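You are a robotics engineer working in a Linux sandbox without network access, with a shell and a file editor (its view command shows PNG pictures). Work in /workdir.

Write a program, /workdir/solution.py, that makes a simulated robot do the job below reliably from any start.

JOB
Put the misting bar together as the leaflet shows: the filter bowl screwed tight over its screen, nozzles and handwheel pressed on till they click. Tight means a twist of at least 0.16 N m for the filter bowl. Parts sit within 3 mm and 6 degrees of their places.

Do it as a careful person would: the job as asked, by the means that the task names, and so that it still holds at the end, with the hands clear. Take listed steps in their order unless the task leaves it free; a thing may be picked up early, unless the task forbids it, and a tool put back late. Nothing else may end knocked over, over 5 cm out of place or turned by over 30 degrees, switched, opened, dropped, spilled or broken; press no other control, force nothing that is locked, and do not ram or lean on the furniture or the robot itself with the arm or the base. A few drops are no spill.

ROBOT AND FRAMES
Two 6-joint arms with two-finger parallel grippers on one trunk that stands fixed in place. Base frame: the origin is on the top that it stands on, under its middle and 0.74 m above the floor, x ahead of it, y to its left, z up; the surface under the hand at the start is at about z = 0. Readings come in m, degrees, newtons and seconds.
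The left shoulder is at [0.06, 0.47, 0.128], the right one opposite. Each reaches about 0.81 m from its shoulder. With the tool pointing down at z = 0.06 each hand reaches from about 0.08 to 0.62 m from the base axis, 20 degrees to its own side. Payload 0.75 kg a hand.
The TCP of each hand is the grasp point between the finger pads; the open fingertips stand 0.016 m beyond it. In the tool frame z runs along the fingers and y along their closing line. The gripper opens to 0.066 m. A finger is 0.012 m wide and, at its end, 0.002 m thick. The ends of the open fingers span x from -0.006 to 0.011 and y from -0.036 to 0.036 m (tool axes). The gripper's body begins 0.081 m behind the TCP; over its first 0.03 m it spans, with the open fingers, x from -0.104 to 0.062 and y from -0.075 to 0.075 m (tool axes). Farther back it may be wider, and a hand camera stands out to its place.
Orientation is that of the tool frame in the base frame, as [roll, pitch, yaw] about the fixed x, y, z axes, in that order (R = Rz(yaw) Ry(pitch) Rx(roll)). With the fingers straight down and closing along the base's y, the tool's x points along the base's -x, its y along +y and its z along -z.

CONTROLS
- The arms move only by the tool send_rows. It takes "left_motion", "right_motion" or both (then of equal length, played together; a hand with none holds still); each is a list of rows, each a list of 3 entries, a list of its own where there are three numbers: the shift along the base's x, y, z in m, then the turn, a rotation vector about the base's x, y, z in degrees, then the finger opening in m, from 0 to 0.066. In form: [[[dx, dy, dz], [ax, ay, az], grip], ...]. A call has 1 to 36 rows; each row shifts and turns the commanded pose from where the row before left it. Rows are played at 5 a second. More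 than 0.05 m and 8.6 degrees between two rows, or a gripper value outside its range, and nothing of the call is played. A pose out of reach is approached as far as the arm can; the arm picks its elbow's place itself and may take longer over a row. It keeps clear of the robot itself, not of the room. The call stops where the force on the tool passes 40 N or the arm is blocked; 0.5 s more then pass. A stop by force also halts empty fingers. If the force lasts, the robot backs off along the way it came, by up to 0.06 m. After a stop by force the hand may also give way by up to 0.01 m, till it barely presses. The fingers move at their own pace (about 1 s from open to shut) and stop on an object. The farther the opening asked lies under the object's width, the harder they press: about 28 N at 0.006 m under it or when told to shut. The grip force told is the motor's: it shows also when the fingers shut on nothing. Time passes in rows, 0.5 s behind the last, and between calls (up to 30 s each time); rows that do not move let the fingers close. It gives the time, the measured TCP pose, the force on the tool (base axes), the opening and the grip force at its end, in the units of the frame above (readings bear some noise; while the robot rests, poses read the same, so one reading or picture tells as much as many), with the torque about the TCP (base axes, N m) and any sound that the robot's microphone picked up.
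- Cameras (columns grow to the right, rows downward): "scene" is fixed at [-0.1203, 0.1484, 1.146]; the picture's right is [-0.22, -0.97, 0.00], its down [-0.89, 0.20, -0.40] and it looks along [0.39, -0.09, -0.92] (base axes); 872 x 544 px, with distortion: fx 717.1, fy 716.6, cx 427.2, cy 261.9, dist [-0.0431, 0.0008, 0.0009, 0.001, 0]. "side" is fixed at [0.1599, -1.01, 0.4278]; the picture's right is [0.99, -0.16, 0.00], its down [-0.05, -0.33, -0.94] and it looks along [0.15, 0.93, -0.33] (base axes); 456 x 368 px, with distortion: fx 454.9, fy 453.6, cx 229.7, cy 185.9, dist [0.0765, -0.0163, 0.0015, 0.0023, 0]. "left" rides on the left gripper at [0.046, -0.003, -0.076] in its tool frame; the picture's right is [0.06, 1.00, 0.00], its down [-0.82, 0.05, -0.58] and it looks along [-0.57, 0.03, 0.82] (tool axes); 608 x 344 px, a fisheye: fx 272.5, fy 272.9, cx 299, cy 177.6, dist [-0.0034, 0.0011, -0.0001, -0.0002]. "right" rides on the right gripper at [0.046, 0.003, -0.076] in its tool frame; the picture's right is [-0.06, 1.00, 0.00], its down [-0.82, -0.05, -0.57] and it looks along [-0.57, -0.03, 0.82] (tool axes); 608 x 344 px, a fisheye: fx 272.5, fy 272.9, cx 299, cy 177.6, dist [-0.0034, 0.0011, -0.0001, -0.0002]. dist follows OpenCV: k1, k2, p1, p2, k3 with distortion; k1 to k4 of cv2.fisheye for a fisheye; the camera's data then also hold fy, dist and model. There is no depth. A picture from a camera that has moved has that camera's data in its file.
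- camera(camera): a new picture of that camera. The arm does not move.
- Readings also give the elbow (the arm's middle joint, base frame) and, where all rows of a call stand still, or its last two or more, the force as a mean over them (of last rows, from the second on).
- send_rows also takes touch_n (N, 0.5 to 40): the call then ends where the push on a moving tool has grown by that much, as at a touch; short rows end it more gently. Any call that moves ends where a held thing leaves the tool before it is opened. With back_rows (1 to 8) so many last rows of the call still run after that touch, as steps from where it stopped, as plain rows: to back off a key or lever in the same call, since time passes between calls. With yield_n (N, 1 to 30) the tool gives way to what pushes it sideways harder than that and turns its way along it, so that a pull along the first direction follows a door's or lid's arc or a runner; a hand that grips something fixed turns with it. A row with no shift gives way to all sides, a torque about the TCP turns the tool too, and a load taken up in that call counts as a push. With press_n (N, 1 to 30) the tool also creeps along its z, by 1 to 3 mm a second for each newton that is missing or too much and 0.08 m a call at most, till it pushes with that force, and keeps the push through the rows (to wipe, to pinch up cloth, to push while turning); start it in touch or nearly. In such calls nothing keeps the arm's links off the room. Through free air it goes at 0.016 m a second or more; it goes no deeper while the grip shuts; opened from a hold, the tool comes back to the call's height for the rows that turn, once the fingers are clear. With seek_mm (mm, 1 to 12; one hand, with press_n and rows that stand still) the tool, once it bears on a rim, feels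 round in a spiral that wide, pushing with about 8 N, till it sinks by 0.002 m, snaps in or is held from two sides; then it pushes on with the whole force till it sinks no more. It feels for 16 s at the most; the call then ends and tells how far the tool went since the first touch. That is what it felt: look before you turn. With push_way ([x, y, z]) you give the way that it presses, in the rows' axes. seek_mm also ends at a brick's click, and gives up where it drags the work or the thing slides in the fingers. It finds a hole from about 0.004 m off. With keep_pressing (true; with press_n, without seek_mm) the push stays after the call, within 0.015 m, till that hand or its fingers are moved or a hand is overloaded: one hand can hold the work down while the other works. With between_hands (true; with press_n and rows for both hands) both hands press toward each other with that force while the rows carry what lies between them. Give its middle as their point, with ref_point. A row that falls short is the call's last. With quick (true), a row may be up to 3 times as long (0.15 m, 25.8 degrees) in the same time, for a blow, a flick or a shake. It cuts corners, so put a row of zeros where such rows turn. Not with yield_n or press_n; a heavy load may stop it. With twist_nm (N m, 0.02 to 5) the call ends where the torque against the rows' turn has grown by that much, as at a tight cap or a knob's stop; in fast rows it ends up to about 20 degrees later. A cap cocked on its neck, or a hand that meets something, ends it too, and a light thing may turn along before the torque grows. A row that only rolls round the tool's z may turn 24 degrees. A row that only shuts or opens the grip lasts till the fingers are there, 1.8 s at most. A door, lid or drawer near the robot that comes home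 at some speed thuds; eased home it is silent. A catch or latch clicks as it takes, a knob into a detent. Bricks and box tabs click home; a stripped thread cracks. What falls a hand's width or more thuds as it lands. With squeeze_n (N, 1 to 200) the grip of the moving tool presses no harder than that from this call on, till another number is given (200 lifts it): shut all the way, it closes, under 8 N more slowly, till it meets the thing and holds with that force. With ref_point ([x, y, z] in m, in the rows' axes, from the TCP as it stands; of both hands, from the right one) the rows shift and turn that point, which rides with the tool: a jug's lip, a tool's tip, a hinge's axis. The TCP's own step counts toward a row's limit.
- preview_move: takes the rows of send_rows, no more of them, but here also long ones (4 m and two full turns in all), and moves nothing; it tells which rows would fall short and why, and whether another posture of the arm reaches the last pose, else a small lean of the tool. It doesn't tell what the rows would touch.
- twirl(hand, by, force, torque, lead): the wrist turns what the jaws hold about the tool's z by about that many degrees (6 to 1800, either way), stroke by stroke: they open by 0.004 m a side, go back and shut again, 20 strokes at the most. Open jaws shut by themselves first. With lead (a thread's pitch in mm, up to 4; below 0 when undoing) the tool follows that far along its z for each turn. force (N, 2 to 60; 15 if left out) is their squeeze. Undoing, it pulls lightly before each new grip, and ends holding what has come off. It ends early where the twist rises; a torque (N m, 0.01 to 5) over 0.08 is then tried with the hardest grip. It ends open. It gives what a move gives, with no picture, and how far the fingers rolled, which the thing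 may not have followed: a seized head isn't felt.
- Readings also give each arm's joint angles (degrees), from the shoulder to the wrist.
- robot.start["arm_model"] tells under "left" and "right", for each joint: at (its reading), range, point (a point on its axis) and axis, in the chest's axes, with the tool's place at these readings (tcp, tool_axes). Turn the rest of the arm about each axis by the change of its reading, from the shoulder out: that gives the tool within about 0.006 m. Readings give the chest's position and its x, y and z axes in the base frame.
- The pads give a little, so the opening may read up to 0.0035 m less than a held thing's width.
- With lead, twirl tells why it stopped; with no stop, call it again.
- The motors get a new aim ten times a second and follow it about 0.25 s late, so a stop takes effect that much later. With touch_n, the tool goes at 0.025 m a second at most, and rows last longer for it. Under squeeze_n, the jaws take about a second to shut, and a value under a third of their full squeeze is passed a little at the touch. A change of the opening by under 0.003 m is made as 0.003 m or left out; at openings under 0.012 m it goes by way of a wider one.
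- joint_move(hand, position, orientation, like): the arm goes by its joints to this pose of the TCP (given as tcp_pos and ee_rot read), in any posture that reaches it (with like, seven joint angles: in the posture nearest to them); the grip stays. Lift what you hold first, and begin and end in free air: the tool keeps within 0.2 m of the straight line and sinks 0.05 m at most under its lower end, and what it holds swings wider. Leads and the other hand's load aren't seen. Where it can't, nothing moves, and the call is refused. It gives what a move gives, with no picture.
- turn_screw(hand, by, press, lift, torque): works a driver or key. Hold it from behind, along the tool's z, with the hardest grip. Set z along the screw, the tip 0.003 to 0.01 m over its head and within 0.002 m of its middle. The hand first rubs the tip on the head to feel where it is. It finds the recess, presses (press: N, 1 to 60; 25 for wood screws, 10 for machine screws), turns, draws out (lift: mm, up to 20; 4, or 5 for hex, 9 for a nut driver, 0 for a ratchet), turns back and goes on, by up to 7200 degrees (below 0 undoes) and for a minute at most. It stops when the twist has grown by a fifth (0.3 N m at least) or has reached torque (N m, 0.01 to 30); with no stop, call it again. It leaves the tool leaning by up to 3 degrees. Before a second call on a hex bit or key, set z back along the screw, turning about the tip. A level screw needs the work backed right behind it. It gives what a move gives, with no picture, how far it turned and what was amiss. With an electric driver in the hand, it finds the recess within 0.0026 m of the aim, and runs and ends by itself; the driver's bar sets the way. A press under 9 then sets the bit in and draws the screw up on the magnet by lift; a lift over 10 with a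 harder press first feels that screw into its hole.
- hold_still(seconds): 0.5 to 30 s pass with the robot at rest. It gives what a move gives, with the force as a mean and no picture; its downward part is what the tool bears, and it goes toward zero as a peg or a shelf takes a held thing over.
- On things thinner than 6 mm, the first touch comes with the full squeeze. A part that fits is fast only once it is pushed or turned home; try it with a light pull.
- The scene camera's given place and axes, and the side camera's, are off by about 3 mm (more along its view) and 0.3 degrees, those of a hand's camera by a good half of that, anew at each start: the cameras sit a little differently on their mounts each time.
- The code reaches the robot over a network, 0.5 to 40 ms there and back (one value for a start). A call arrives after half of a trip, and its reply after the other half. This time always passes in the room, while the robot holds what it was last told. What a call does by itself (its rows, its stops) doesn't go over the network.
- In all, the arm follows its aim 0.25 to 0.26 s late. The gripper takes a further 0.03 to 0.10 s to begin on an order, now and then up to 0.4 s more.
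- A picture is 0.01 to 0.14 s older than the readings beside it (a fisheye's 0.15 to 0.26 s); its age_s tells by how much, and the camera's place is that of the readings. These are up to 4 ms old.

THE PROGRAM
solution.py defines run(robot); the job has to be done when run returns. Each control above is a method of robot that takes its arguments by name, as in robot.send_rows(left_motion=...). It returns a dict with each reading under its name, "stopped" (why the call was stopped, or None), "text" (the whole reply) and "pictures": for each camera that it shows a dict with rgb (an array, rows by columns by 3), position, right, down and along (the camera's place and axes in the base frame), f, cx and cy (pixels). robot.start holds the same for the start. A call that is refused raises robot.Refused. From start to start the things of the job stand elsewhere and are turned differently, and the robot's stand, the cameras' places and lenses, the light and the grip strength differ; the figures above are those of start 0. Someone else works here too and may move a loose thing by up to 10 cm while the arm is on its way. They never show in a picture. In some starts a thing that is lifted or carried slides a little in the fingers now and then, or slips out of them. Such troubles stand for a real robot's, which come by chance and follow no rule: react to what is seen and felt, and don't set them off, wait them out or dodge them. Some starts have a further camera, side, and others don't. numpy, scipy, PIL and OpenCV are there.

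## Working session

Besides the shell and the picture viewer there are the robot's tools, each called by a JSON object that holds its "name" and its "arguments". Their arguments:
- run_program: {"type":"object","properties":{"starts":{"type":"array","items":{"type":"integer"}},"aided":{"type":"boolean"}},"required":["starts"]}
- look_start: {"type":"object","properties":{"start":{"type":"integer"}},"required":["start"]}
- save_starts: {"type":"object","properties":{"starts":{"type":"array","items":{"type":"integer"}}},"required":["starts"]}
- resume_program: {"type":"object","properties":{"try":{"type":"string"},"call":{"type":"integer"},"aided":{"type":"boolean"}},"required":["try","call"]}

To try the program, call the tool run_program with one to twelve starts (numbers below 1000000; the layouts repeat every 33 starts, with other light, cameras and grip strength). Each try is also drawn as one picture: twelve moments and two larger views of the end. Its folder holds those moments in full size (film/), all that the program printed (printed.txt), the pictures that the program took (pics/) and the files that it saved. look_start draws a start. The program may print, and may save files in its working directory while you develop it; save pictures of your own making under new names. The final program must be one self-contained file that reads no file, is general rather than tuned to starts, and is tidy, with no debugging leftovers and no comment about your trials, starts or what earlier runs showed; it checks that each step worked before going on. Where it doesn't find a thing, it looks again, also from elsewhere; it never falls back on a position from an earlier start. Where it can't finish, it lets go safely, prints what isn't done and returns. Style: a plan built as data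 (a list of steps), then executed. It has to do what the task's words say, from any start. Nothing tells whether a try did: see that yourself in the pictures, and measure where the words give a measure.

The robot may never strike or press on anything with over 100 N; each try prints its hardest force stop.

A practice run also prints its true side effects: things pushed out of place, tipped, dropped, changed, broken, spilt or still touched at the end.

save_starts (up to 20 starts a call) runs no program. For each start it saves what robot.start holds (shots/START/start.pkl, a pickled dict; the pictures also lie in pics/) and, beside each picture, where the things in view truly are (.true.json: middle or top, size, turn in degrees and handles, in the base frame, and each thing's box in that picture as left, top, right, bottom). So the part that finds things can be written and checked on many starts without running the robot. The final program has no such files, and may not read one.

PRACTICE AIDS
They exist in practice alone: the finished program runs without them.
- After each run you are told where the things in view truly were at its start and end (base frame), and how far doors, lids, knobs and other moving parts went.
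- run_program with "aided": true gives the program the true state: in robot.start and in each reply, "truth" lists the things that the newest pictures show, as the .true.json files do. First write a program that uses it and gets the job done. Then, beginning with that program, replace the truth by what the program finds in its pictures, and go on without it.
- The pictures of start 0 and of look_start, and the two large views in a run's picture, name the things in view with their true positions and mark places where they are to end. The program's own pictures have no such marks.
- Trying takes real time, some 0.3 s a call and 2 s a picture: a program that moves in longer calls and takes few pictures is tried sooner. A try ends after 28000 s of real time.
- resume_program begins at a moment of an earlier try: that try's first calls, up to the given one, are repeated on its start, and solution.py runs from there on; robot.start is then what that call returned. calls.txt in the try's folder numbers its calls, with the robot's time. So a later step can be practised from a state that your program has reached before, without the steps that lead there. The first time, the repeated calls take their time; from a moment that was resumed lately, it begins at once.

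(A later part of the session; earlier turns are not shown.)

```bash
cd /workdir/dev && cat kinds.py see.py
```

```text
from world import *


class Sort:
    """A sort of thing that can be looked for: its solids, the colours that tell it, the point that the first of them
    centres on, how far it reaches from there, and the poses that it may rest in with that point over the origin."""

    def __init__(self, name, solids, colours, middle, reach, rests):
        self.name, self.solids, self.colours = name, solids, colours
        self.middle, self.reach, self.rests, self.propped = np.array(middle) * MM, reach * MM, rests, []


def headings(middle, count, span=2 * np.pi):
    return [about_z(span * k / count) @ at(-middle[0], -middle[1]) for k in range(count)]


BOARD = Sort("parts board", [block([-110, -100, 0], [110, 100, 8], WOOD, rim=True)], [WOOD], [0, 0, 8], 150,
             headings([0, 0], 24, np.pi))
LEAFLET = Sort("leaflet", [Hull([(-99, -211, 3), (-99, 211, 3), (54, 211, 268), (54, -211, 268), (96, 170, 0),
                                 (96, -170, 0)], WHITE, [(0, 1), (1, 2), (2, 3), (3, 0)])], [WHITE], [-22, 0, 135], 270,
               [about_z(a) @ at(22) for a in np.radians(range(-48, 49, 8))])


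# Where the pads take a part (mm from its foot), how wide it is there, between which angles the fingers may stand to its
# axis, how far beyond the TCP it lies, and whether it is taken by its two ends.
Grip = namedtuple("Grip", "height width slants depth by_ends", defaults=[11, False])


class Kind(Sort):
    """A sort of part, turned about its z. In mm from its foot: the profile and its creases, rods (radius, from, to)
    that cover it, and its grips. It may rest at the given tilts, most likely the first, or be propped up at others."""

    def __init__(self, name, colour, profile, creases, bulk, grips, tilts, propped=()):
        self.profile, self.creases, self.bulk, self.grips = profile, creases, bulk, grips
        body, = solids = self.solids_at(np.eye(4))
        self.length, self.radius = body.z.max(), body.r.max()
        reach = np.hypot(self.length / 2, self.radius)
        super().__init__(name, solids, [colour], UP * self.length / 2 / MM, reach / MM, [])
        self.skin = np.vstack([apply(T, np.c_[body.r, 0 * body.r, body.z]) for T in headings([0, 0], 16)])
        self.rests, self.propped = ([T for tilt in some for T in self.resting(tilt)] for some in (tilts, propped))

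    def resting(self, tilt):
        """Poses on the table at this tilt, headed all ways."""
        R = turn([0, np.radians(tilt), 0])
        rest = pose(R, [-R[0] @ self.middle, 0, -(self.skin @ R[2]).min()])
        return [T @ rest for T in headings([0, 0], 18 if tilt % 180 else 1)]

    def solids_at(self, T):
        return [Lathe(self.profile, T, self.creases)]

    def rods(self, T):
        return [rod(radius, z0, z1, T) for radius, z0, z1 in self.bulk]

    def balls(self, T):
        balls = [(0, 0, z, radius) for radius, z0, z1 in self.bulk
                 for z in np.linspace(z0 + radius / 2, z1 - radius / 2, 1 + int((z1 - z0) / radius))]
        return carried(T[None], np.array(balls) * MM)[0]


def plain(colour, *points):
    return [(r, z, colour) for r, z in points]


WHEEL = Kind("handwheel", RED,
             plain(RED, (0, 12), (4.5, 12), (4.5, 0), (10.6, 0), (10.6, 15.3), (19.3, 15.3), (19.3, 24.7), (0, 27)),
             [2, 3, 5, 6], [(11, 0, 16), (20, 15, 27)], [Grip(20.5, 39, (0, 90)), Grip(6, 21, (150, 180))],
             (0, 180, 60, 90))
SCREEN = Kind("filter screen", BLUE,
              [(8.6, 9, BLUE), (8.6, 0, BLUE), (12.5, 0, BLUE), (12.5, 9, BLUE), (12, 9, MESH), (12, 27.7, BLUE),
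               (12.5, 27.7, BLUE), (12.5, 30.7, BLUE), (12, 30.7, MESH), (12, 49.4, BLUE), (12.5, 49.4, BLUE),
               (12.5, 58, BLUE), (8.6, 58, BLUE), (8.6, 49.4, MESH), (8.6, 9, NONE)],
              [1, 2, 3, 6, 7, 10, 11, 12, 13], [(13, 0, 58)], [Grip(53, 25, (0, 110), 13)], (0, 90))
BOWL = Kind("filter bowl", BLUE,
            [(0, 14, CLEAR), (18, 14, BLUE), (18, 0, BLUE), (21.7, 0, BLUE), (21.7, 13.4, BLUE), (20.4, 13.4, CLEAR),
             (20.4, 62.6, CLEAR), (0, 62.6, NONE)],
            [2, 3, 4, 6], [(22, 0, 63)], [Grip(36, 41, (0, 110)), Grip(6, 43, (150, 180))], (0, 180, 91))
RISER = Kind("riser", BLACK,
             plain(BLACK, (0, 0), (3.5, 0), (5.7, 5), (5.7, 26), (8.3, 26), (8.3, 33), (5.8, 33), (5.8, 78), (4.9, 78),
                   (4.9, 86), (2.8, 90), (0, 90)),
             [1, 2, 4, 5, 7, 10], [(6, 0, 90), (8.5, 26, 33)], [Grip(45, 11.6, (0, 110))], (0, 93), (85, 100))
NOZZLE = Kind("nozzle", ORANGE,
              plain(ORANGE, (0, 12), (5, 12), (5, 2), (6.4, 0), (9.9, 0), (9.9, 15.1), (2.7, 21.3), (2.7, 26),
                    (6.9, 29.5), (6.9, 30), (0, 30)),
              [3, 4, 5, 9], [(10, 0, 17), (7, 17, 30)], [Grip(8.5, 20, (0, 135)), Grip(15, 30, (90, 90), by_ends=True)],
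              (90, 0, 180), (79, 112))
KINDS = (WHEEL, SCREEN, BOWL, RISER, NOZZLE)  #dbg
CUP = [Lathe(plain(WOOD, (11, 0), (11, 16), (6.5, 16), (6.5, 0)), creases=[])]


class Part:
    """A part and its pose: in the base frame while loose, in the tool's while held, in the pipe's once fitted."""

    def __init__(self, kind, T, score=1.0):
        self.kind, self.T, self.score, self.grip, self.marks = kind, T, score, kind.grips[0], None

    @property
    def middle(self):
        return apply(self.T, self.kind.middle)

    def matches(self, other):
        return other.kind is self.kind and np.linalg.norm(self.middle - other.middle) < 1.6 * self.kind.radius
from kinds import *
from log import *

TOP = np.array([[-0.125, -0.6], [0.71, 0.65]])
# For each colour: its hue and spread in degrees, and its least and greatest strength.
HUES = {RED: (2, 16, 0.42, 9), ORANGE: (37, 17, 0.39, 9), BRASS: (67, 14, 0.4, 9), BLUE: (-118, 28, 0.17, 9),
        WOOD: (44, 24, 0.16, 0.39)}


def within(area, X, margin=0.0):
    """Whether points lie over the rectangle between two corners."""
    return ((X[..., :2] > area[0] + margin) & (X[..., :2] < area[1] - margin)).all(-1)


def ramp(x, width):
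    return np.clip(0.5 + x / width, 0, 1)


def shifted(T, shift):
    return pose(p=shift) @ T


def grow(mask, cells):
    return cv2.dilate(mask.astype(np.uint8), cv2.getStructuringElement(cv2.MORPH_ELLIPSE, (2 * cells + 1,) * 2)) > 0


def pixel_rays(view):
    """Rays through every third pixel, in the camera's frame."""
    if not hasattr(view, "coarse"):
        view.coarse = view.rays(np.stack(np.meshgrid(np.arange(1, view.w + 1, 3), np.arange(1, view.h + 1, 3)), -1))
    return view.coarse


def hide(view, solids=(), T=np.eye(4), balls=np.zeros((0, 4))):
    """Leave out of the picture what lies behind these solids and balls, whose frame is T in the camera's."""
    rays, eye = pixel_rays(view), inv(T)[:3, 3]
    D, way = rays.reshape(-1, 3) @ T[:3, :3], balls[:, :3] - eye
    hidden = np.isfinite(cast(solids, eye, D)[0])
    hidden |= (D @ way.T > np.sqrt(np.maximum((way ** 2).sum(1) - balls[:, 3] ** 2, 0))).any(1)
    view.free[grow(np.kron(hidden.reshape(rays.shape[:2]), np.ones((3, 3))), 3)[:view.h, :view.w]] = 0
    view.slopes.clear()


def hide_fingers(view, hulls):
    """The same for the fingers, given in the camera's frame, with a narrow margin."""
    for hull in hulls:
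        a, b = (hull.corners[i] for i in np.triu_indices(len(hull.corners), 1))
        X = np.vstack([a + (b - a) * t for t in np.linspace(0, 1, 5)])
        outline = cv2.convexHull(view.project(X[X[:, 2] > 0]).round().astype(np.int32))
        cv2.fillConvexPoly(view.free, outline, 0)
        cv2.polylines(view.free, [outline], True, 0, 4)
    view.slopes.clear()


def table_grey(view):
    """The colour in which a camera shows the grey table top."""
    D, eye = pixel_rays(view) @ view.given[:3, :3].T, view.given[:3, 3]
    seen = within(TOP, eye + D * eye[2] / np.maximum(-D[..., 2:], 1e-6))
    rgb = cv2.resize(view.img, seen.shape[::-1], interpolation=cv2.INTER_AREA)[seen]
    tints = (rgb + 1) / (rgb.mean(1, keepdims=True) + 1)
    grey = np.median(tints, 0)
    for _ in range(3):
        grey = np.median(tints[np.argsort(np.abs(tints - grey).sum(1))[:len(tints) // 2]], 0)
    return grey


class Chart:
    """A picture, taken from the pose C, laid flat on the table between two corners."""

    def __init__(self, view, C, lo, hi, cell):
        x, y = (np.arange(a, b, cell) for a, b in zip(lo, hi))
        self.X = np.stack(np.meshgrid(x, y, [0.008], indexing="ij"), -1)[:, :, 0]
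        self.view, self.eye, self.cell, self.maps = view, C[:3, 3], cell, {}
        self.uv = view.project(apply(inv(C), self.X))
        self.feat, self.known = sample(view.feat, self.uv), sample(view.free, self.uv) > 0.9

    def likeness(self, colour):
        """How much each cell looks like a colour, from 0 to 1. Small things count by how they stand out."""
        if colour not in self.maps:
            light, a, b = np.moveaxis(self.feat, 2, 0)
            strength, square = np.hypot(a, b), np.ones((25, 25), np.uint8)
            if colour == BLACK:
                around = cv2.morphologyEx(light * self.known, cv2.MORPH_CLOSE, square)
                like = ramp(around - light - 0.36, 0.3) * ramp(0.27 - strength, 0.1)
            elif colour == WHITE:
                like = ramp(light - self.view.white + 0.17, 0.12) * ramp(0.2 - strength, 0.1)
            else:
                hue, spread, least, most = HUES[colour]
                off = np.abs(wrap(np.arctan2(b, a) - np.radians(hue)))
                like = ramp(spread - np.degrees(off), 10) * ramp(np.minimum(strength - least, most - strength), 0.1)
            if colour in (ORANGE, BLUE):
                tint, share = ((a + b) * np.exp(light - self.view.level), 0.36) if colour == ORANGE else (-a - b, 0.55)
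                excess = cv2.morphologyEx(tint, cv2.MORPH_TOPHAT, square)
                core = cv2.blur(like * self.known * (excess > 0.25), (3, 3)) > 0.5
                peak = cv2.dilate(excess * core, np.ones((15, 15), np.uint8))
                like = ramp(excess / np.maximum(peak, 0.25) - share, 0.3) * (peak > 0)
            self.maps[colour] = np.float32(like * self.known * (within(TOP, self.X) | (colour == WHITE)))
        return self.maps[colour]

    def paint(self, solids, T, cells):
        """The colours that solids at the pose T would give to these cells."""
        X = self.X[cells]
        D = unit(X.reshape(-1, 3) - self.eye) @ T[:3, :3]
        return cast(solids, apply(inv(T), self.eye), D)[1].reshape(X.shape[:-1])

    def match(self, sort, solids, T, slack):
        """Slide a thing across the chart by up to so many cells: how well its colours then agree, and its pose."""
        painted = self.paint(solids, T, np.s_[slack:-slack, slack:-slack])
        total = np.zeros((2 * slack + 1,) * 2)
        for colour in sort.colours:
            inside = painted == colour
            around = grow(inside, 6) & ~np.isin(painted, (CLEAR, MESH))
            like = self.likeness(colour)
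            hit, near = (cv2.matchTemplate(like, np.float32(mask), cv2.TM_CCORR) for mask in (inside, around))
            shown = cv2.matchTemplate(np.float32(self.known), np.float32(inside), cv2.TM_CCORR)
            total += 2 * hit / (0.8 * shown + 0.2 * inside.sum() + near + 1) / len(sort.colours)
        step = (np.array(np.unravel_index(total.argmax(), total.shape)) - slack) * self.cell
        nearer = 1 - apply(T, sort.middle)[2] / self.eye[2]
        return total.max(), pose(p=np.r_[step * nearer, 0]) @ T


def cup_round(sort, T):
    """A riser stands only in a cup."""
    return CUP if sort is RISER and T[2, 2] > 0.9 else []


def promising(trials):
    """The best few of some (score, sort, pose) and the best at each other tilt, unless they score far worse."""
    trials = sorted(trials, key=lambda trial: -trial[0])
    tilts = [(sort, round(T[2, 2], 2)) for _, sort, T in trials]
    return [trial for i, trial in enumerate(trials)
            if (i < 4 or tilts[i] not in tilts[:i]) and trial[0] > trials[0][0] - 0.2]


class Finder:
    """Looks for things in a picture taken from the pose C; floor gives the height of what they rest on."""

    def __init__(self, view, C, floor):
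        self.view, self.C, self.eye, self.floor = view, C, C[:3, 3], floor

    def find(self, sorts, most, least):
        """Up to so many things of these sorts, which share their first colour, as (score, sort, pose), best first."""
        cell = max(1.5 * MM, min(sort.reach for sort in sorts) / 50)
        chart = Chart(self.view, self.C, *(self.view.area + [[0], [0.3 * (sorts[0] is LEAFLET)]]), cell)
        like, found = chart.likeness(sorts[0].colours[0]), []
        width = 0.06 if sorts[0] in (LEAFLET, BOARD) else 0.005
        for _ in range(2 * most + 2):
            density = cv2.GaussianBlur(like, (0, 0), width / cell)
            peak = np.unravel_index(density.argmax(), like.shape)
            if density[peak] < 0.1:
                break
            seed = chart.X[peak]
            score, sort, T = self.examine(sorts, seed, cell)
            like = like * (np.linalg.norm(chart.X - seed, axis=2) > 2.5 * width)
            if score > least and within(TOP, apply(T, sort.middle), 0.08 * (sort is BOARD)):
                like = like * ~grow(chart.paint(sort.solids, T, np.s_[:]) != NONE, 3)
                found.append((score, sort, T))
        found.sort(key=lambda f: -f[0])
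        middles = [apply(T, sort.middle) for _, sort, T in found]
        return [f for i, f in enumerate(found)
                if all(np.linalg.norm(middles[i] - other) > 0.012 for other in middles[:i])][:most]

    def shows(self, point):
        """Whether a point is in view and in the area that the picture is searched in."""
        uv = self.view.project(apply(inv(self.C), point[None]))
        return within(self.view.area, point, 0.03) and sample(self.view.free, uv)[0] > 0.5

    def cloth(self):
        """Rods over whatever large pale thing lies on the table."""
        chart = Chart(self.view, self.C, *TOP, 0.005)
        pale = cv2.blur(chart.likeness(WHITE), (7, 7)) > 0.5
        X = chart.X[::4, ::4][pale[::4, ::4]]
        X = X + (self.eye - X) * 0.03 / self.eye[2]
        return [rod(12, -30, 20, pose(p=x)) for x in X] if len(X) < 150 else []

    def settled(self, sort, T):
        """The pose moved along the line of sight till the thing rests on the floor."""
        if not isinstance(sort, Kind):
            return T
        sight = apply(T, sort.middle) - self.eye
        for _ in range(2):
            X = apply(T, sort.skin)
            T = shifted(T, sight / sight[2] * ((0.008 if cup_round(sort, T) else self.floor(X)) - X[:, 2]).max())
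        return T

    def uneven(self, sort, point):
        """Whether an edge of the floor runs under or beside a part at that point."""
        ring = np.array([about_z(angle)[:3, 0] for angle in range(7)]) * (sort.reach + 0.004)
        return np.ptp(self.floor(point + ring)) > 0.002

    def doubt(self, sort, T, shift=0.003, swing=8.0):
        """The covariance of a resting thing's pose: wide where the floor under it is uneven."""
        if not isinstance(sort, Kind):
            return doubt_about(sort.middle, [0.01, 0.01, swing / 2], [2 * shift, 2 * shift, 1e-5])
        uneven, lying = self.uneven(sort, apply(T, sort.middle)), abs(T[2, 2]) < 0.9
        tilt, rise = (9, 0.004) if uneven and not cup_round(sort, T) else (0.5 + 2 * lying, 0.0007)
        return doubt_about(sort.middle, [tilt, tilt, swing if lying else 0.01], [shift, shift, rise], T[:3, :3].T)

    def follow(self, sort, T, cov, others=None, **how):
        """Fit a thing's edges near a pose: the score and the pose."""
        others = cup_round(sort, T) if others is None else others
        fit = locate(self.view, sort.solids, inv(self.C) @ T, cov, up=T[2, :3], others=others, **how)
        return fit.score, self.C @ fit.T

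    def examine(self, sorts, seed, cell):
        """The sort and pose that best explain the colour round a point of the table."""
        sight, trials = (seed - self.eye) / (seed - self.eye)[2], []
        for sort in sorts:
            top = min(max(apply(T, sort.middle)[2] for T in sort.rests) + sort.reach, 0.7 * self.eye[2])
            stretch = np.linalg.norm(sight) / (1 - 0.7 * top / self.eye[2])
            slack = int(min(sort.reach * stretch * 0.9 / cell, 30))
            half = min(sort.reach * stretch, 100 * cell) + (slack + 6) * cell
            chart = Chart(self.view, self.C, seed[:2] - half, seed[:2] + half, cell)

            def match(T):
                score, T = chart.match(sort, sort.solids + cup_round(sort, T), self.settled(sort, T), slack)
                return score - min(0.4 * (T[2, 2] - sort.rests[0][2, 2]) ** 2, 0.1), sort, T

            rests = sort.rests + (sort.propped if self.uneven(sort, seed) else [])
            rough = [match(shifted(T, (seed + sight * (apply(T, sort.middle)[2] - seed[2])) * [1, 1, 0]))
                     for T in rests]
            trials += [match(T) for _, _, T in promising(rough)]
        results = []
        for colour_score, sort, T in promising(trials):
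            T = self.settled(sort, T)
            edge_score, T = self.follow(sort, T, self.doubt(sort, T), tries=1, draws=400)
            results.append(((colour_score + edge_score) / 2, sort, T))
            TRACE.append((sort.name, round(T[2, 2], 1), round(colour_score, 2), round(edge_score, 2)))  #dbg
        return max(results, key=lambda r: r[0])
```

```bash
cd /workdir/dev && cat marks.py look.py | grep -v '#dbg'
```

```text
from see import *


def thin_edges(view):
    """The picture's edges, one pixel wide, and the direction across each pixel's strongest change of colour."""
    gx, gy = slopes(view, 0.8)
    channel = (gx * gx + gy * gy).argmax(2)[..., None]
    gx, gy = (np.take_along_axis(g, channel, 2)[..., 0] for g in (gx, gy))
    return cv2.Canny(np.int16(gx * 1000), np.int16(gy * 1000), 60, 120, L2gradient=True) > 0, np.arctan2(gy, gx)


def pivoted(slides):
    """Poses in the tool's frame that turn about the pads' middle and shift along them; a row is (turn, x, z)."""
    T = np.tile(np.eye(4), (len(slides), 1, 1))
    T[:, :3, :3] = spin([0, 1, 0], slides[:, 0])
    T[:, :3, 3] = PAD - T[:, :3, :3] @ PAD + np.insert(slides[:, 1:], 1, 0, axis=1)
    return T


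class Marks:
    """The edges of a held part, at the pose T in the hand, as they showed right after the grasp. Later pictures tell
    by them whether it has slid between the pads."""

    SPREAD = np.array([np.radians(10), 4 * MM, 4 * MM])

    def __init__(self, view, mount, kind, T):
        self.mount, self.T, self.slide = mount, T, np.zeros((1, 3))
        seen = inv(mount) @ T
        eye = inv(seen)[:3, 3]
        P, D = kind.solids[0].edges(eye, 0.3 * MM)
        visible = kind.solids[0].hit(eye, unit(P - eye))[0] > np.linalg.norm(P - eye, axis=1) - MM
        X, ahead = apply(seen, P[visible]), apply(seen, (P + D * 1e-4)[visible])
        uv = view.project(X)
        along = unit(view.project(ahead) - uv)
        edges, across = thin_edges(view)
        pixels, across = np.argwhere(edges)[:, ::-1], across[edges]
        askew = np.abs(np.c_[np.cos(across), np.sin(across)] @ along.T)
        apart = np.linalg.norm(pixels[:, None] - uv, axis=2) + 5 * askew
        near = apart.min(1) < 4.5
        depth = np.linalg.norm(X[apart[near].argmin(1)], axis=1, keepdims=True)
        self.points = apply(mount, view.rays(pixels[near]) * depth)
        self.bins = np.round(across[near] / np.pi * 8).astype(int) % 8
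        self.weights = 0.3 + np.abs(np.sin(across[near]))

    def follow(self, view):
        """The part's pose as a picture shows it, or None if the marks are neither where they were nor elsewhere."""
        if len(self.points) < 40:
            return self.T
        edges, across = thin_edges(view)
        maps = [cv2.distanceTransform(np.uint8(~edges | (np.abs(np.sin(across - k * np.pi / 8)) > 0.4)), cv2.DIST_L2, 5)
                for k in range(8)]
        maps = np.vstack(np.pad(maps, ((0, 0), (1, 1), (1, 1)), constant_values=99))

        def agreement(Z, blur, skip=1):
            T = inv(self.mount) @ pivoted(Z * self.SPREAD)
            uv = view.project(np.einsum("nij,kj->nki", T[:, :3, :3], self.points[::skip]) + T[:, None, :3, 3])
            uv = np.clip(uv + 1, 0, [view.w + 1, view.h + 1]) + np.outer(self.bins[::skip], [0, view.h + 2])
            fits = np.exp(-0.5 * (sample(maps, uv) / blur) ** 2)
            return fits @ self.weights[::skip] / self.weights[::skip].sum() - 0.008 * (Z ** 2).sum(1)

        rng, skip = np.random.default_rng(0), 1 + len(self.points) // 120
        Z = rng.standard_normal((6000, 3)) * 1.2
        for blur, step in ((4, 0.25), (3, 0.15), (2, 0.08), (1.5, 0.05), (1.2, 0.03), (1.2, 0.015)):
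            best = Z[np.argsort(-agreement(Z, blur, skip))[:40]]
            strides = best[rng.integers(40, size=800)] - best[rng.integers(40, size=800)]
            Z = np.vstack([best, np.repeat(best, 20, 0) + 0.4 * strides + rng.standard_normal((800, 3)) * step])
        still, scores = agreement(self.slide, 1.2)[0], agreement(Z, 1.2)
        if scores.max() > max(still + 0.15, 0.42):
            self.slide = Z[[scores.argmax()]]
        elif still < 0.25:
            return None
        return pivoted(self.slide * self.SPREAD)[0] @ self.T
from bench import *

ROBOT_POST = [Lathe(plain(BLACK, (0, 0), (64, 0), (64, 30), (0, 30))),
              Lathe(plain(BLACK, (0, 0), (32, 0), (32, 600), (75, 620), (75, 830), (0, 830)),
                    pose(turn([0, -0.245, 0])))]
ARM_FOOT = plain(BLACK, (0, 0), (108, 0), (108, 16), (70, 16), (70, 165), (0, 165))
# The score from which a part counts as found.
SURE = {RISER: 0.55, WHEEL: 0.45, SCREEN: 0.45, BOWL: 0.45, NOZZLE: 0.35}


def picture(bench, name):
    view = prepare(View(bench.robot.camera(camera=name)["pictures"][name]), bench.greys[name])
    view.name, view.area = name, TOP
    if name in HANDS:
        view.read = bench.gauge.chains[name].inverse(view.given @ inv(bench.gauge.mounts[name]))[0][0]
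    return view


def without_robot(bench, view):
    """Leave the post, the arms' feet and the arms out of a picture."""
    solids, balls = list(ROBOT_POST), []
    for arm in bench.arms:
        foot = pose(p=arm.chain.shoulder * [1, 1, 0])
        solids += [Lathe(ARM_FOOT, foot), block([-175, -58, 0], [0, 58, 78], BLACK, frame=foot)]
        if arm.name != view.name:
            balls.append(arm_balls(arm.chain, arm.q, bench.load(arm))[0])
    hide(view, solids, inv(bench.gauge.camera(view)), np.vstack(balls))
    return view


def hand_picture(bench, arm, mount=False):
    """A hand camera's picture without its fingers, which may first serve to find how the camera is mounted."""
    view = picture(bench, arm.name)
    if mount:
        bench.gauge.sight(view, fingers(arm.opening), lambda x: inv(bench.gauge.mount(arm.name, x)),
                          doubt_about([0, 0, 0], 0.15, 0.4 * MM), 0.4, up=-UP)
    hide_fingers(view, fingers(arm.opening, inv(bench.gauge.mount(arm.name))))
    return view


def look_at(bench, arms, point, distance, mount=False, **how):
    """A picture of a point by the first of these arms that can get one."""
    for arm in arms:
        T = bench.viewpoint(arm, point, distance, **how)
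        if T is not None:
            bench.reach(arm, T)
            view = hand_picture(bench, arm, mount)
            view.area = point[:2] + np.array([[-1], [1]]) * (distance + 0.04)
            return view
    return None


def finder(bench, view):
    return Finder(view, bench.gauge.camera(view), bench.floor)


def sight_pipe(bench, view, least=0.45):
    """Learn from the pipe's edges in a picture, if they are about where they are expected."""
    gauge = bench.gauge
    eye = apply(inv(gauge.pipe()), gauge.camera(view)[:3, 3])
    fit = gauge.sight(view, bench.pipe_solids(), lambda x: inv(gauge.camera(view, x)) @ gauge.pipe(x),
                      doubt_about(eye, 0.08, 0.3 * MM), least)
    return fit


def check_pipe(bench, view):
    """Follow the pipe from close by; only if that explains the picture clearly better has it shifted."""
    gauge = bench.gauge
    gauge.loosen_pipe(0.15, 0.5 * MM)
    still = sight_pipe(bench, view, 0.33)
    if still.score < 0.45 and still.count >= 30:
        cov, least = gauge.cov.copy(), max(0.4, still.score + 0.12)
        gauge.loosen_pipe(2, 6 * MM)
        if sight_pipe(bench, view, least).score < least:
            gauge.cov = cov
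            if still.score < 0.25:
                raise Trouble("the pipe is not where it was")


def find_pipe(bench, view):
    """Find the pipe anywhere in a picture."""
    colours = [BRASS, BLACK] + sorted({part.kind.colours[0] for part in bench.fitted.values()} & {RED, ORANGE})
    sort = Sort("misting pipe", bench.pipe_solids(), colours, [STEM, 0, 40], 300, headings([STEM, 0], 45))
    for _, _, T in finder(bench, view).find([sort], 1, 0.5):
        bench.gauge.loosen_pipe(2, 0.01, about_upright(T))
        return sight_pipe(bench, view).score >= 0.45
    return False


def about_upright(T):
    return shifted(about_z(np.arctan2(T[1, 0], T[0, 0])), T[:3, 3] * [1, 1, 0])


def find_leaflet(bench, view):
    for _, _, T in finder(bench, view).find([LEAFLET], 1, 0.6):
        bench.leaflet = T


def missing(bench, kind):
    """How many parts of a kind must lie about."""
    used = list(bench.fitted.values()) + [arm.held for arm in bench.arms if arm.held]
    return STOCK[kind] - sum(part.kind is kind for part in used)


def hide_known(bench, view):
    back = inv(bench.gauge.camera(view))
    hide(view, bench.pipe_solids()[1:], back @ bench.gauge.pipe())
    if bench.leaflet is not None:
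        hide(view, LEAFLET.solids, back @ bench.leaflet)


def can_rest(bench, kind, T):
    """The cups that risers stand in are on a board."""
    return not cup_round(kind, T) or bench.floor(T[None, :3, 3])[0] or len(bench.boards) < 2


def take_stock(bench, view, found=()):
    """Bring the list of loose parts up to date from a picture. One that it should show and does not counts for less."""
    hide_known(bench, view)
    if view.name == "scene" or len(bench.boards) < 2:
        find_boards(bench, view)
    look, found = finder(bench, view), list(found)
    for kinds in ([WHEEL], [SCREEN, BOWL], [RISER], [NOZZLE]):
        kinds = [kind for kind in kinds if missing(bench, kind)]
        if kinds:
            found += [Part(kind, T, score) for score, kind, T in look.find(kinds, sum(map(STOCK.get, kinds)), 0.3)
                      if score > SURE[kind] and can_rest(bench, kind, T)]
    if view.name == "scene":
        found = [part for part in found if not any(map(part.matches, bench.phantoms))]
    for part in bench.loose:
        part.score *= 0.6 if look.shows(part.middle) else 1
    parts, bench.loose = sorted(bench.loose + found, key=lambda part: -part.score), []
    for part in parts:
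        wanted = len(bench.lying(part.kind)) < missing(bench, part.kind)
        if wanted and part.score > 0.15 and not any(map(part.matches, bench.loose)):
            bench.loose.append(part)


def overview(bench):
    """The scene camera's picture, with the arms out of the way and the leaflet and the pipe found."""
    if bench.leaflet is None:
        find_leaflet(bench, without_robot(bench, picture(bench, "scene")))
    for arm in bench.arms:
        bench.park(arm)
    view = without_robot(bench, picture(bench, "scene"))
    find_leaflet(bench, view)
    if bench.gauge.pipe_guess is not None:
        bench.gauge.loosen_pipe(0.15, 0.5 * MM)
    if (bench.gauge.pipe_guess is None or sight_pipe(bench, view).score < 0.45) and not find_pipe(bench, view):
        if not any(find_pipe(bench, other) for other in sweep(bench, view)):
            raise Trouble("the pipe is not to be seen")
    return view


def find_boards(bench, view):
    """Note the boards that a picture shows, and keep those that it does not."""
    found = [T for _, _, T in finder(bench, view).find([BOARD], 2, 0.55)]
    others = [T for T in bench.boards if all(np.linalg.norm((T - new)[:3, 3]) > 0.15 for new in found)]
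    bench.boards = (found + others)[:2]


def survey(bench):
    """Take stock of the whole table."""
    view = overview(bench)
    take_stock(bench, view)
    bench.cloth = finder(bench, view).cloth()
    return view


def sweep(bench, scene):
    """Pictures from all over the table, first of the places that the scene camera sees worst: at each a hand
    camera's, and the scene camera's with the arm moved there."""
    chart = Chart(scene, bench.gauge.camera(scene), [0.08, -0.53], [0.65, 0.6], 0.01)
    points = np.array([(x, y, 0.01) for x in (0.17, 0.35, 0.53) for y in (-0.44, -0.22, 0, 0.22, 0.44)])
    hidden = [(~chart.known & (np.linalg.norm(chart.X - point, axis=2) < 0.13)).sum() for point in points]
    for point in points[np.argsort(hidden)[::-1]]:
        view = look_at(bench, [arm for arm in bench.nearest_arms(point) if not arm.held], point, 0.2)
        if view is not None:
            yield without_robot(bench, view)
            yield without_robot(bench, picture(bench, "scene"))


def search(bench, wanted):
    """Look for so many loose parts of each kind, from elsewhere too if the scene camera does not show them all."""
    others = sweep(bench, survey(bench))
    while any(sum(part.score > SURE[kind] + 0.08 for part in bench.lying(kind)) < wanted[kind] for kind in wanted):
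        view = next(others, None)
        if view is None:
            bench.phantoms.clear()
            return
        take_stock(bench, view)


def look_closely(bench, arm, part):
    """Look down on a loose part and its neighbours; the part of its kind that is now nearest to where it was."""
    point, failures = part.middle, len(bench.mishaps_near(part.middle))
    view = look_at(bench, [arm, arm.other], point, 0.085 + 0.6 * part.kind.length, twist=(0, 50, -50)[failures % 3],
                   lean=35 * ((part.kind is not NOZZLE) != (failures % 2)))
    if view is None:
        return part
    look = finder(bench, without_robot(bench, view))
    score, T = look.follow(part.kind, part.T, look.doubt(part.kind, part.T))
    standing = [Part(part.kind, T, score + 0.08)] if score > 0.6 and T[2, 2] > 0.9 else []
    for i, T in enumerate(bench.boards):
        if np.linalg.norm(T[:3, 3] - point) < 0.2:
            score, T = look.follow(BOARD, T, look.doubt(BOARD, T, 0.0015, 2))
            bench.boards[i] = T if score > 0.6 else bench.boards[i]
    bench.loose.remove(part)
    known = list(bench.loose)
    take_stock(bench, view, standing)
    nearby = [new for new in bench.lying(part.kind) if new not in known]
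    if not any(map(part.matches, nearby)):
        bench.phantoms.append(part)
    if not nearby:
        raise Trouble("the %s is not where it was" % part.kind.name)
    return min(nearby, key=lambda new: np.linalg.norm(new.middle - point))


def calibrate(bench, name):
    """Learn an arm's zero errors from views of the pipe."""
    arm, side = bench.arms[HANDS.index(name)], 1 if name == "left" else -1
    before, good = (bench.gauge.x.copy(), bench.gauge.cov.copy()), 0
    toward = np.sign(apply(inv(bench.gauge.pipe()), arm.chain.shoulder)[0])
    for x, distance, twist, lean, cant in ((90, 0.17, 0, 0, 0), (110, 0.12, 60, 15, 0), (0, 0.13, 20, 45, 0),
                                           (60, 0.12, -50, 10, 15), (130, 0.1, 30, 0, -15)):
        point = apply(bench.gauge.pipe(), [toward * x * MM, 0, 0.06]) + bench.rng.normal(0, 0.005, 3)
        view = look_at(bench, [arm], point, distance, True, twist=side * twist, lean=lean, cant=side * cant)
        good += view is not None and sight_pipe(bench, view).score > 0.6
    if good < 3:
        bench.gauge.x, bench.gauge.cov = before
        raise Trouble("the %s camera does not show the pipe plainly" % name)


def mark_held(bench, arm):
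    """Refine the pose of a part that has just been grasped, more boldly if the grasp was jostled, and note how it
    shows. Whether it was seen."""
    part, view, mount = arm.held, hand_picture(bench, arm), bench.gauge.mount(arm.name)
    seen, back, bold = inv(mount) @ part.T, inv(part.T), 1 + (np.linalg.norm(arm.miss(PAD)) > 3 * MM)
    how = dict(up=(arm.tool @ part.T)[2, :3], others=fingers(arm.opening, back))
    shift = np.array([0.7 * bold, 0.3, 0.7 * bold]) * MM
    cov = doubt_about(apply(back, PAD), [0.5, 1.5 * bold, 1], shift, back[:3, :3])
    fit = refine(view, part.kind.solids, seen, seen, cov, (3 * bold, 2 * bold, 2, 2), **how)
    shown = fit.score > 0.18
    if not shown:
        fit = locate(view, part.kind.solids, seen, 16 * cov / bold ** 2, **how)
    if fit.score > 0.45:
        part.T = mount @ fit.T
    part.marks = Marks(view, mount, part.kind, part.T)
    return shown or fit.score > 0.45


def sight_held(bench, arm, view):
    """Follow the held part if it has slid between the pads, and leave it out of the picture. Whether it was seen."""
    part = arm.held
    T = part.marks.follow(view)
    if T is not None:
        part.T = T
    hide(view, part.kind.solids, inv(bench.gauge.mount(arm.name)) @ part.T)
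    return T is not None


def sight_seat(bench, view, seat, high):
    """How well a picture shows the seat's part there, about so much too high, and the part's pose from its seat."""
    pipe, kept = bench.gauge.pipe(), [part for other, part in bench.fitted.items() if other is not seat]
    cov = doubt_about([0, 0, 0], [1, 1, 0.01], np.array([0.5 * MM, 0.5 * MM, seat.entry / 4]))
    solids = PIPE + [solid for part in kept if part.kind is not SCREEN for solid in part.kind.solids_at(part.T)]
    others = [Moved(solid, inv(seat.T)) for solid in solids]
    score, T = finder(bench, view).follow(seat.kind, pipe @ seat.T @ at(z=high / MM), cov, others)
    return score, inv(pipe @ seat.T) @ T
```

```bash
cd /workdir/dev && cat grasp.py | grep -v '#dbg'
```

```text
from look import *

SPINS = np.array([about_z(a) for a in np.radians(np.arange(0, 360, 10))])
SLANTS = [0, -15, 15, -30, 30, -45, 45, -60, 60, -75, 75, -90, 90, -110, 110, -130, 130, -150, 150, 180]
DETOUR = 3.0  # the cost of setting a part down and taking it anew
Grasp = namedtuple("Grasp", "cost arm grip G opening")


def hold(grip, slant, aside=3):
    """The tool's pose in a part's frame; slant is the angle (degrees) of the fingers from the part's axis."""
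    a = np.radians(slant)
    R = np.array([[-np.cos(a), 0, np.sin(a)], [0, 1, 0], [-np.sin(a), 0, -np.cos(a)]])
    if grip.by_ends:
        R = R @ turn(UP * np.pi / 2)
    return pose(R, (UP * grip.height - R @ [aside, 0, grip.depth]) * MM)


def backed(T, distance):
    return T @ pose(p=[0, 0, -distance])


def stand_off(kind, G):
    """How far the tool has to draw back from the pose G on a part to be clear of it and see it."""
    return 0.045 + max((np.array([0, kind.length]) - G[2, 3]) * -G[2, 2]) + 0.5 * kind.radius * abs(G[2, 0])


def let_go_width(grip):
    return min(Arm.WIDEST, (grip.width + 10) * MM)


def rate_poses(bench, arm, ways, balls, obstacles):
    """A cost for each tool pose, given the poses on its way in (ways[0] are the poses themselves); infinite where the
    arm cannot go. Room, level jaws and easy joints count for a pose."""
    ways = np.array(ways)
    Q, slack = arm.chain.inverse(ways)
    Q, slack = Q.reshape(len(ways), -1, 6), slack.reshape(len(ways), -1).min(0)
    cost = np.full(len(slack), np.inf)
    k = np.flatnonzero((slack > 0.04) & (np.abs(Q[..., 3]).max(0) < 2.75) & (np.ptp(Q, axis=0).max(1) < 0.7))
    if len(k):
        graze = 0.5 - clearance(carried(ways[0, k], balls), bench.floors, 0.5 * MM) / MM
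        k = k[graze < 3]
        cost[k] = graze[graze < 3]
    if len(k):
        room = bench.room(arm, Q[:, k].reshape(-1, 6), balls, obstacles).reshape(len(ways), -1).min(0)
        soft = np.maximum(clearance(carried(ways[0, k], balls), bench.cloth), -0.01)
        cramped = 0.05 - clearance(carried(ways[0, k], balls), stand(arm.chain)[1:], 0.05)
        strain = 0.15 * Q[0, k, 3] ** 2 + 0.04 * Q[0, k, 5] ** 2 + 0.4 * np.exp(-slack[k] / 0.15) + 100 * cramped
        risk = 2.5 * np.exp(-np.maximum(room, 0) / 0.005) + np.exp(-soft / 0.01) + 8 * ways[0, k, 2, 1] ** 2
        cost[k] += np.where(room > 0, risk + strain, np.inf)
    return cost


def rate_seating(bench, arm, seat, grip, G):
    """The cost of bringing a part, held at G, to its seat for each of the spins."""
    T = bench.gauge.pipe() @ seat.T @ SPINS @ G
    ways = [T, shifted(T, UP * seat.entry), shifted(T, UP * seat.hover), backed(T, 0.025), backed(T, 0.05)]
    cost = rate_poses(bench, arm, ways, hand_balls(let_go_width(grip)), bench.obstacles(arm, seat, parked=True))
    return cost + 0.8 * (1 + G[2, 2]) + 0.3 * (G[2, 0] < -0.1)


def best_grasp(bench, part, seat):
    """The grasp of a loose part that is best for taking it and then seating it, if need be after a regrasp; or None."""
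    best, kind = Grasp(np.inf, None, None, None, None), part.kind
    for arm in bench.nearest_arms(part.middle):
        obstacles = bench.obstacles(arm, part, parked=True)
        for grip, slant in [(g, s) for g in kind.grips for s in SLANTS if g.slants[0] <= abs(s) <= g.slants[1]]:
            G = hold(grip, slant)
            seating = rate_seating(bench, arm, seat, grip, G).min()
            onward = min(seating, DETOUR + 0.2 * abs(G[2, 2])) + 1.5 * grip.by_ends
            for play, short, penalty in ((18, 0, 0), (9, 0, 0.5), (14, 2.5, 0.8), (7, 2.5, 1.4)):
                if onward + penalty < best.cost:
                    T, opening = part.T @ SPINS @ backed(G, short * MM), min((grip.width + play) * MM, Arm.WIDEST)
                    ways = [T, shifted(T, UP * 0.03)] + [backed(T, k * stand_off(kind, G)) for k in (0.3, 0.6, 1)]
                    cost = rate_poses(bench, arm, ways, hand_balls(opening), obstacles) + onward + penalty
                    for failed in bench.mishaps_near(part.middle):
                        cost += 2.5 * np.exp(3 * ((T[:, :3, :3] * failed[:3, :3]).sum((1, 2)) - 3))
                    if cost.min() < best.cost:
                        best = Grasp(cost.min(), arm, grip, inv(part.T) @ T[cost.argmin()], opening)
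    return best if best.arm else None


def open_spots(bench, spots, but=None):
    """How much room there is round each of some points of the table."""
    stands = [thing for arm in bench.arms for thing in stand(arm.chain)]
    things = bench.things(but) + bench.floors[1:] + bench.cloth + stands
    return clearance(np.c_[spots + UP * 0.02, np.zeros(len(spots))][:, None], things, 0.1)


def best_pinch(bench, part):
    """An arm, its pose and its opening to pinch a part from any side, and the way to an opener place."""
    foot, opening = part.middle * [1, 1, 0], min(2 * part.kind.reach + 6 * MM, Arm.WIDEST)
    ways = np.vstack([SPINS[::3, :3, 0] * length for length in (0.04, 0.07)])
    worth = open_spots(bench, foot + ways, part) - 0.2 * np.linalg.norm(foot + ways - [0.3, 0, 0], axis=1)
    ways[:, 2] = bench.floor(foot + ways) - bench.floor(foot[None])
    grips = np.vstack([SPINS[::2] @ hold(Grip(0, 0, ()), slant) for slant in SLANTS if abs(slant) <= 45])
    shifts = np.array([part.T[:3, 2] * along + UP * up for along in (0, -8, 8) for up in (-3, 0, 4)]) * MM
    T, options = np.vstack([shifted(grips, part.middle + shift) for shift in shifts]), []
    unsure = np.repeat(150 * np.linalg.norm(shifts + UP * 3 * MM, axis=1), len(grips))
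    for arm in bench.arms:
        obstacles = bench.obstacles(arm, part, parked=True)
        for i in np.argsort(-worth)[:4]:
            poses = [T, backed(T, 0.025), backed(T, 0.05), shifted(T, UP * 0.012 + ways[i] / 2), shifted(T, ways[i])]
            cost = rate_poses(bench, arm, poses, hand_balls(opening), obstacles) + unsure - 30 * worth[i]
            options.append((cost.min(), arm, T[cost.argmin()], ways[i], opening))
    cost, *pinch = min(options, key=lambda option: option[0])
    if not np.isfinite(cost):
        raise Trouble("the %s cannot be reached" % part.kind.name)
    return pinch


def best_rest(bench, arm, owner):
    """The pose in which to set the held part down so that the owner can easily take it: in the open, standing or
    lying with its top toward the owner; failing that, leaning low."""
    part = arm.held
    spots = np.array([(x, y, 0.0) for x in np.arange(0.02, 0.56, 0.02) for y in np.arange(-0.4, 0.41, 0.02)])
    room = open_spots(bench, spots)
    far = [np.linalg.norm(spots - a.chain.shoulder * [1, 1, 0], axis=1) for a in (owner, arm)]
    worth = room - 0.3 * np.abs(far[0] - 0.42) - 0.6 * np.maximum(far[1] - 0.48, 0)
    worth += 0.01 * bench.rng.random(len(spots))
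    poses, extra = [], []
    for i in np.argsort(-worth)[:24:2]:
        toward = unit((owner.chain.shoulder - spots[i]) * [1, 1, 0])
        for T in part.kind.rests + part.kind.resting(60) + part.kind.resting(45):
            stands, lies = T[2, 2] > 0.9 and part.kind is not RISER, abs(T[2, 2]) < 0.1
            if stands or -0.1 < T[2, 2] < 0.9 and T[:3, 2] @ toward > 0.3:
                spins = SPINS if stands else SPINS[::3]
                unrest = -1 if stands else 1.5 * (1 - T[:3, 2] @ toward) + (0 if lies else 6 + 4 * T[2, 2])
                poses += list(shifted(T, spots[i]) @ spins)
                extra += [unrest - 30 * worth[i]] * len(spins)
    T = np.array(poses) @ inv(part.T)
    ways = [T, shifted(T, UP * 0.04), backed(T, 0.05)]
    cost = rate_poses(bench, arm, ways, hand_balls(let_go_width(part.grip)), bench.obstacles(arm, parked=True)) + extra
    if not np.isfinite(cost.min()):
        raise Trouble("there is no place to set the %s down" % part.kind.name)
    return poses[cost.argmin()]


def best_meeting(bench, giver):
    """Where the giver best holds out its part, top first, and the other arm's grasp of it there."""
    part, taker, options = giver.held, giver.other, []
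    grip, toward = part.kind.grips[0], np.sign(taker.chain.shoulder[1])
    for x, z, rise in [(x, z, rise) for x in (0.24, 0.32) for z in (0.26, 0.32) for rise in (0, 20)]:
        P = pose(turn([-toward * np.radians(90 - rise), 0, 0]), [x, 0, z])
        costs = []
        for arm, G in ((giver, inv(part.T)), (taker, hold(grip, 0))):
            T = P @ SPINS @ G
            costs.append(rate_poses(bench, arm, [T, backed(T, 0.06)], hand_balls(Arm.WIDEST), bench.things()))
        spins = [SPINS[cost.argmin()] for cost in costs]
        options.append((P @ spins[0], Grasp(sum(cost.min() for cost in costs), taker, grip,
                                            inv(spins[0]) @ spins[1] @ hold(grip, 0), Arm.WIDEST)))
    P, grasp = min(options, key=lambda option: option[1].cost)
    if not np.isfinite(grasp.cost):
        raise Trouble("the hands cannot meet")
    return P, grasp
```

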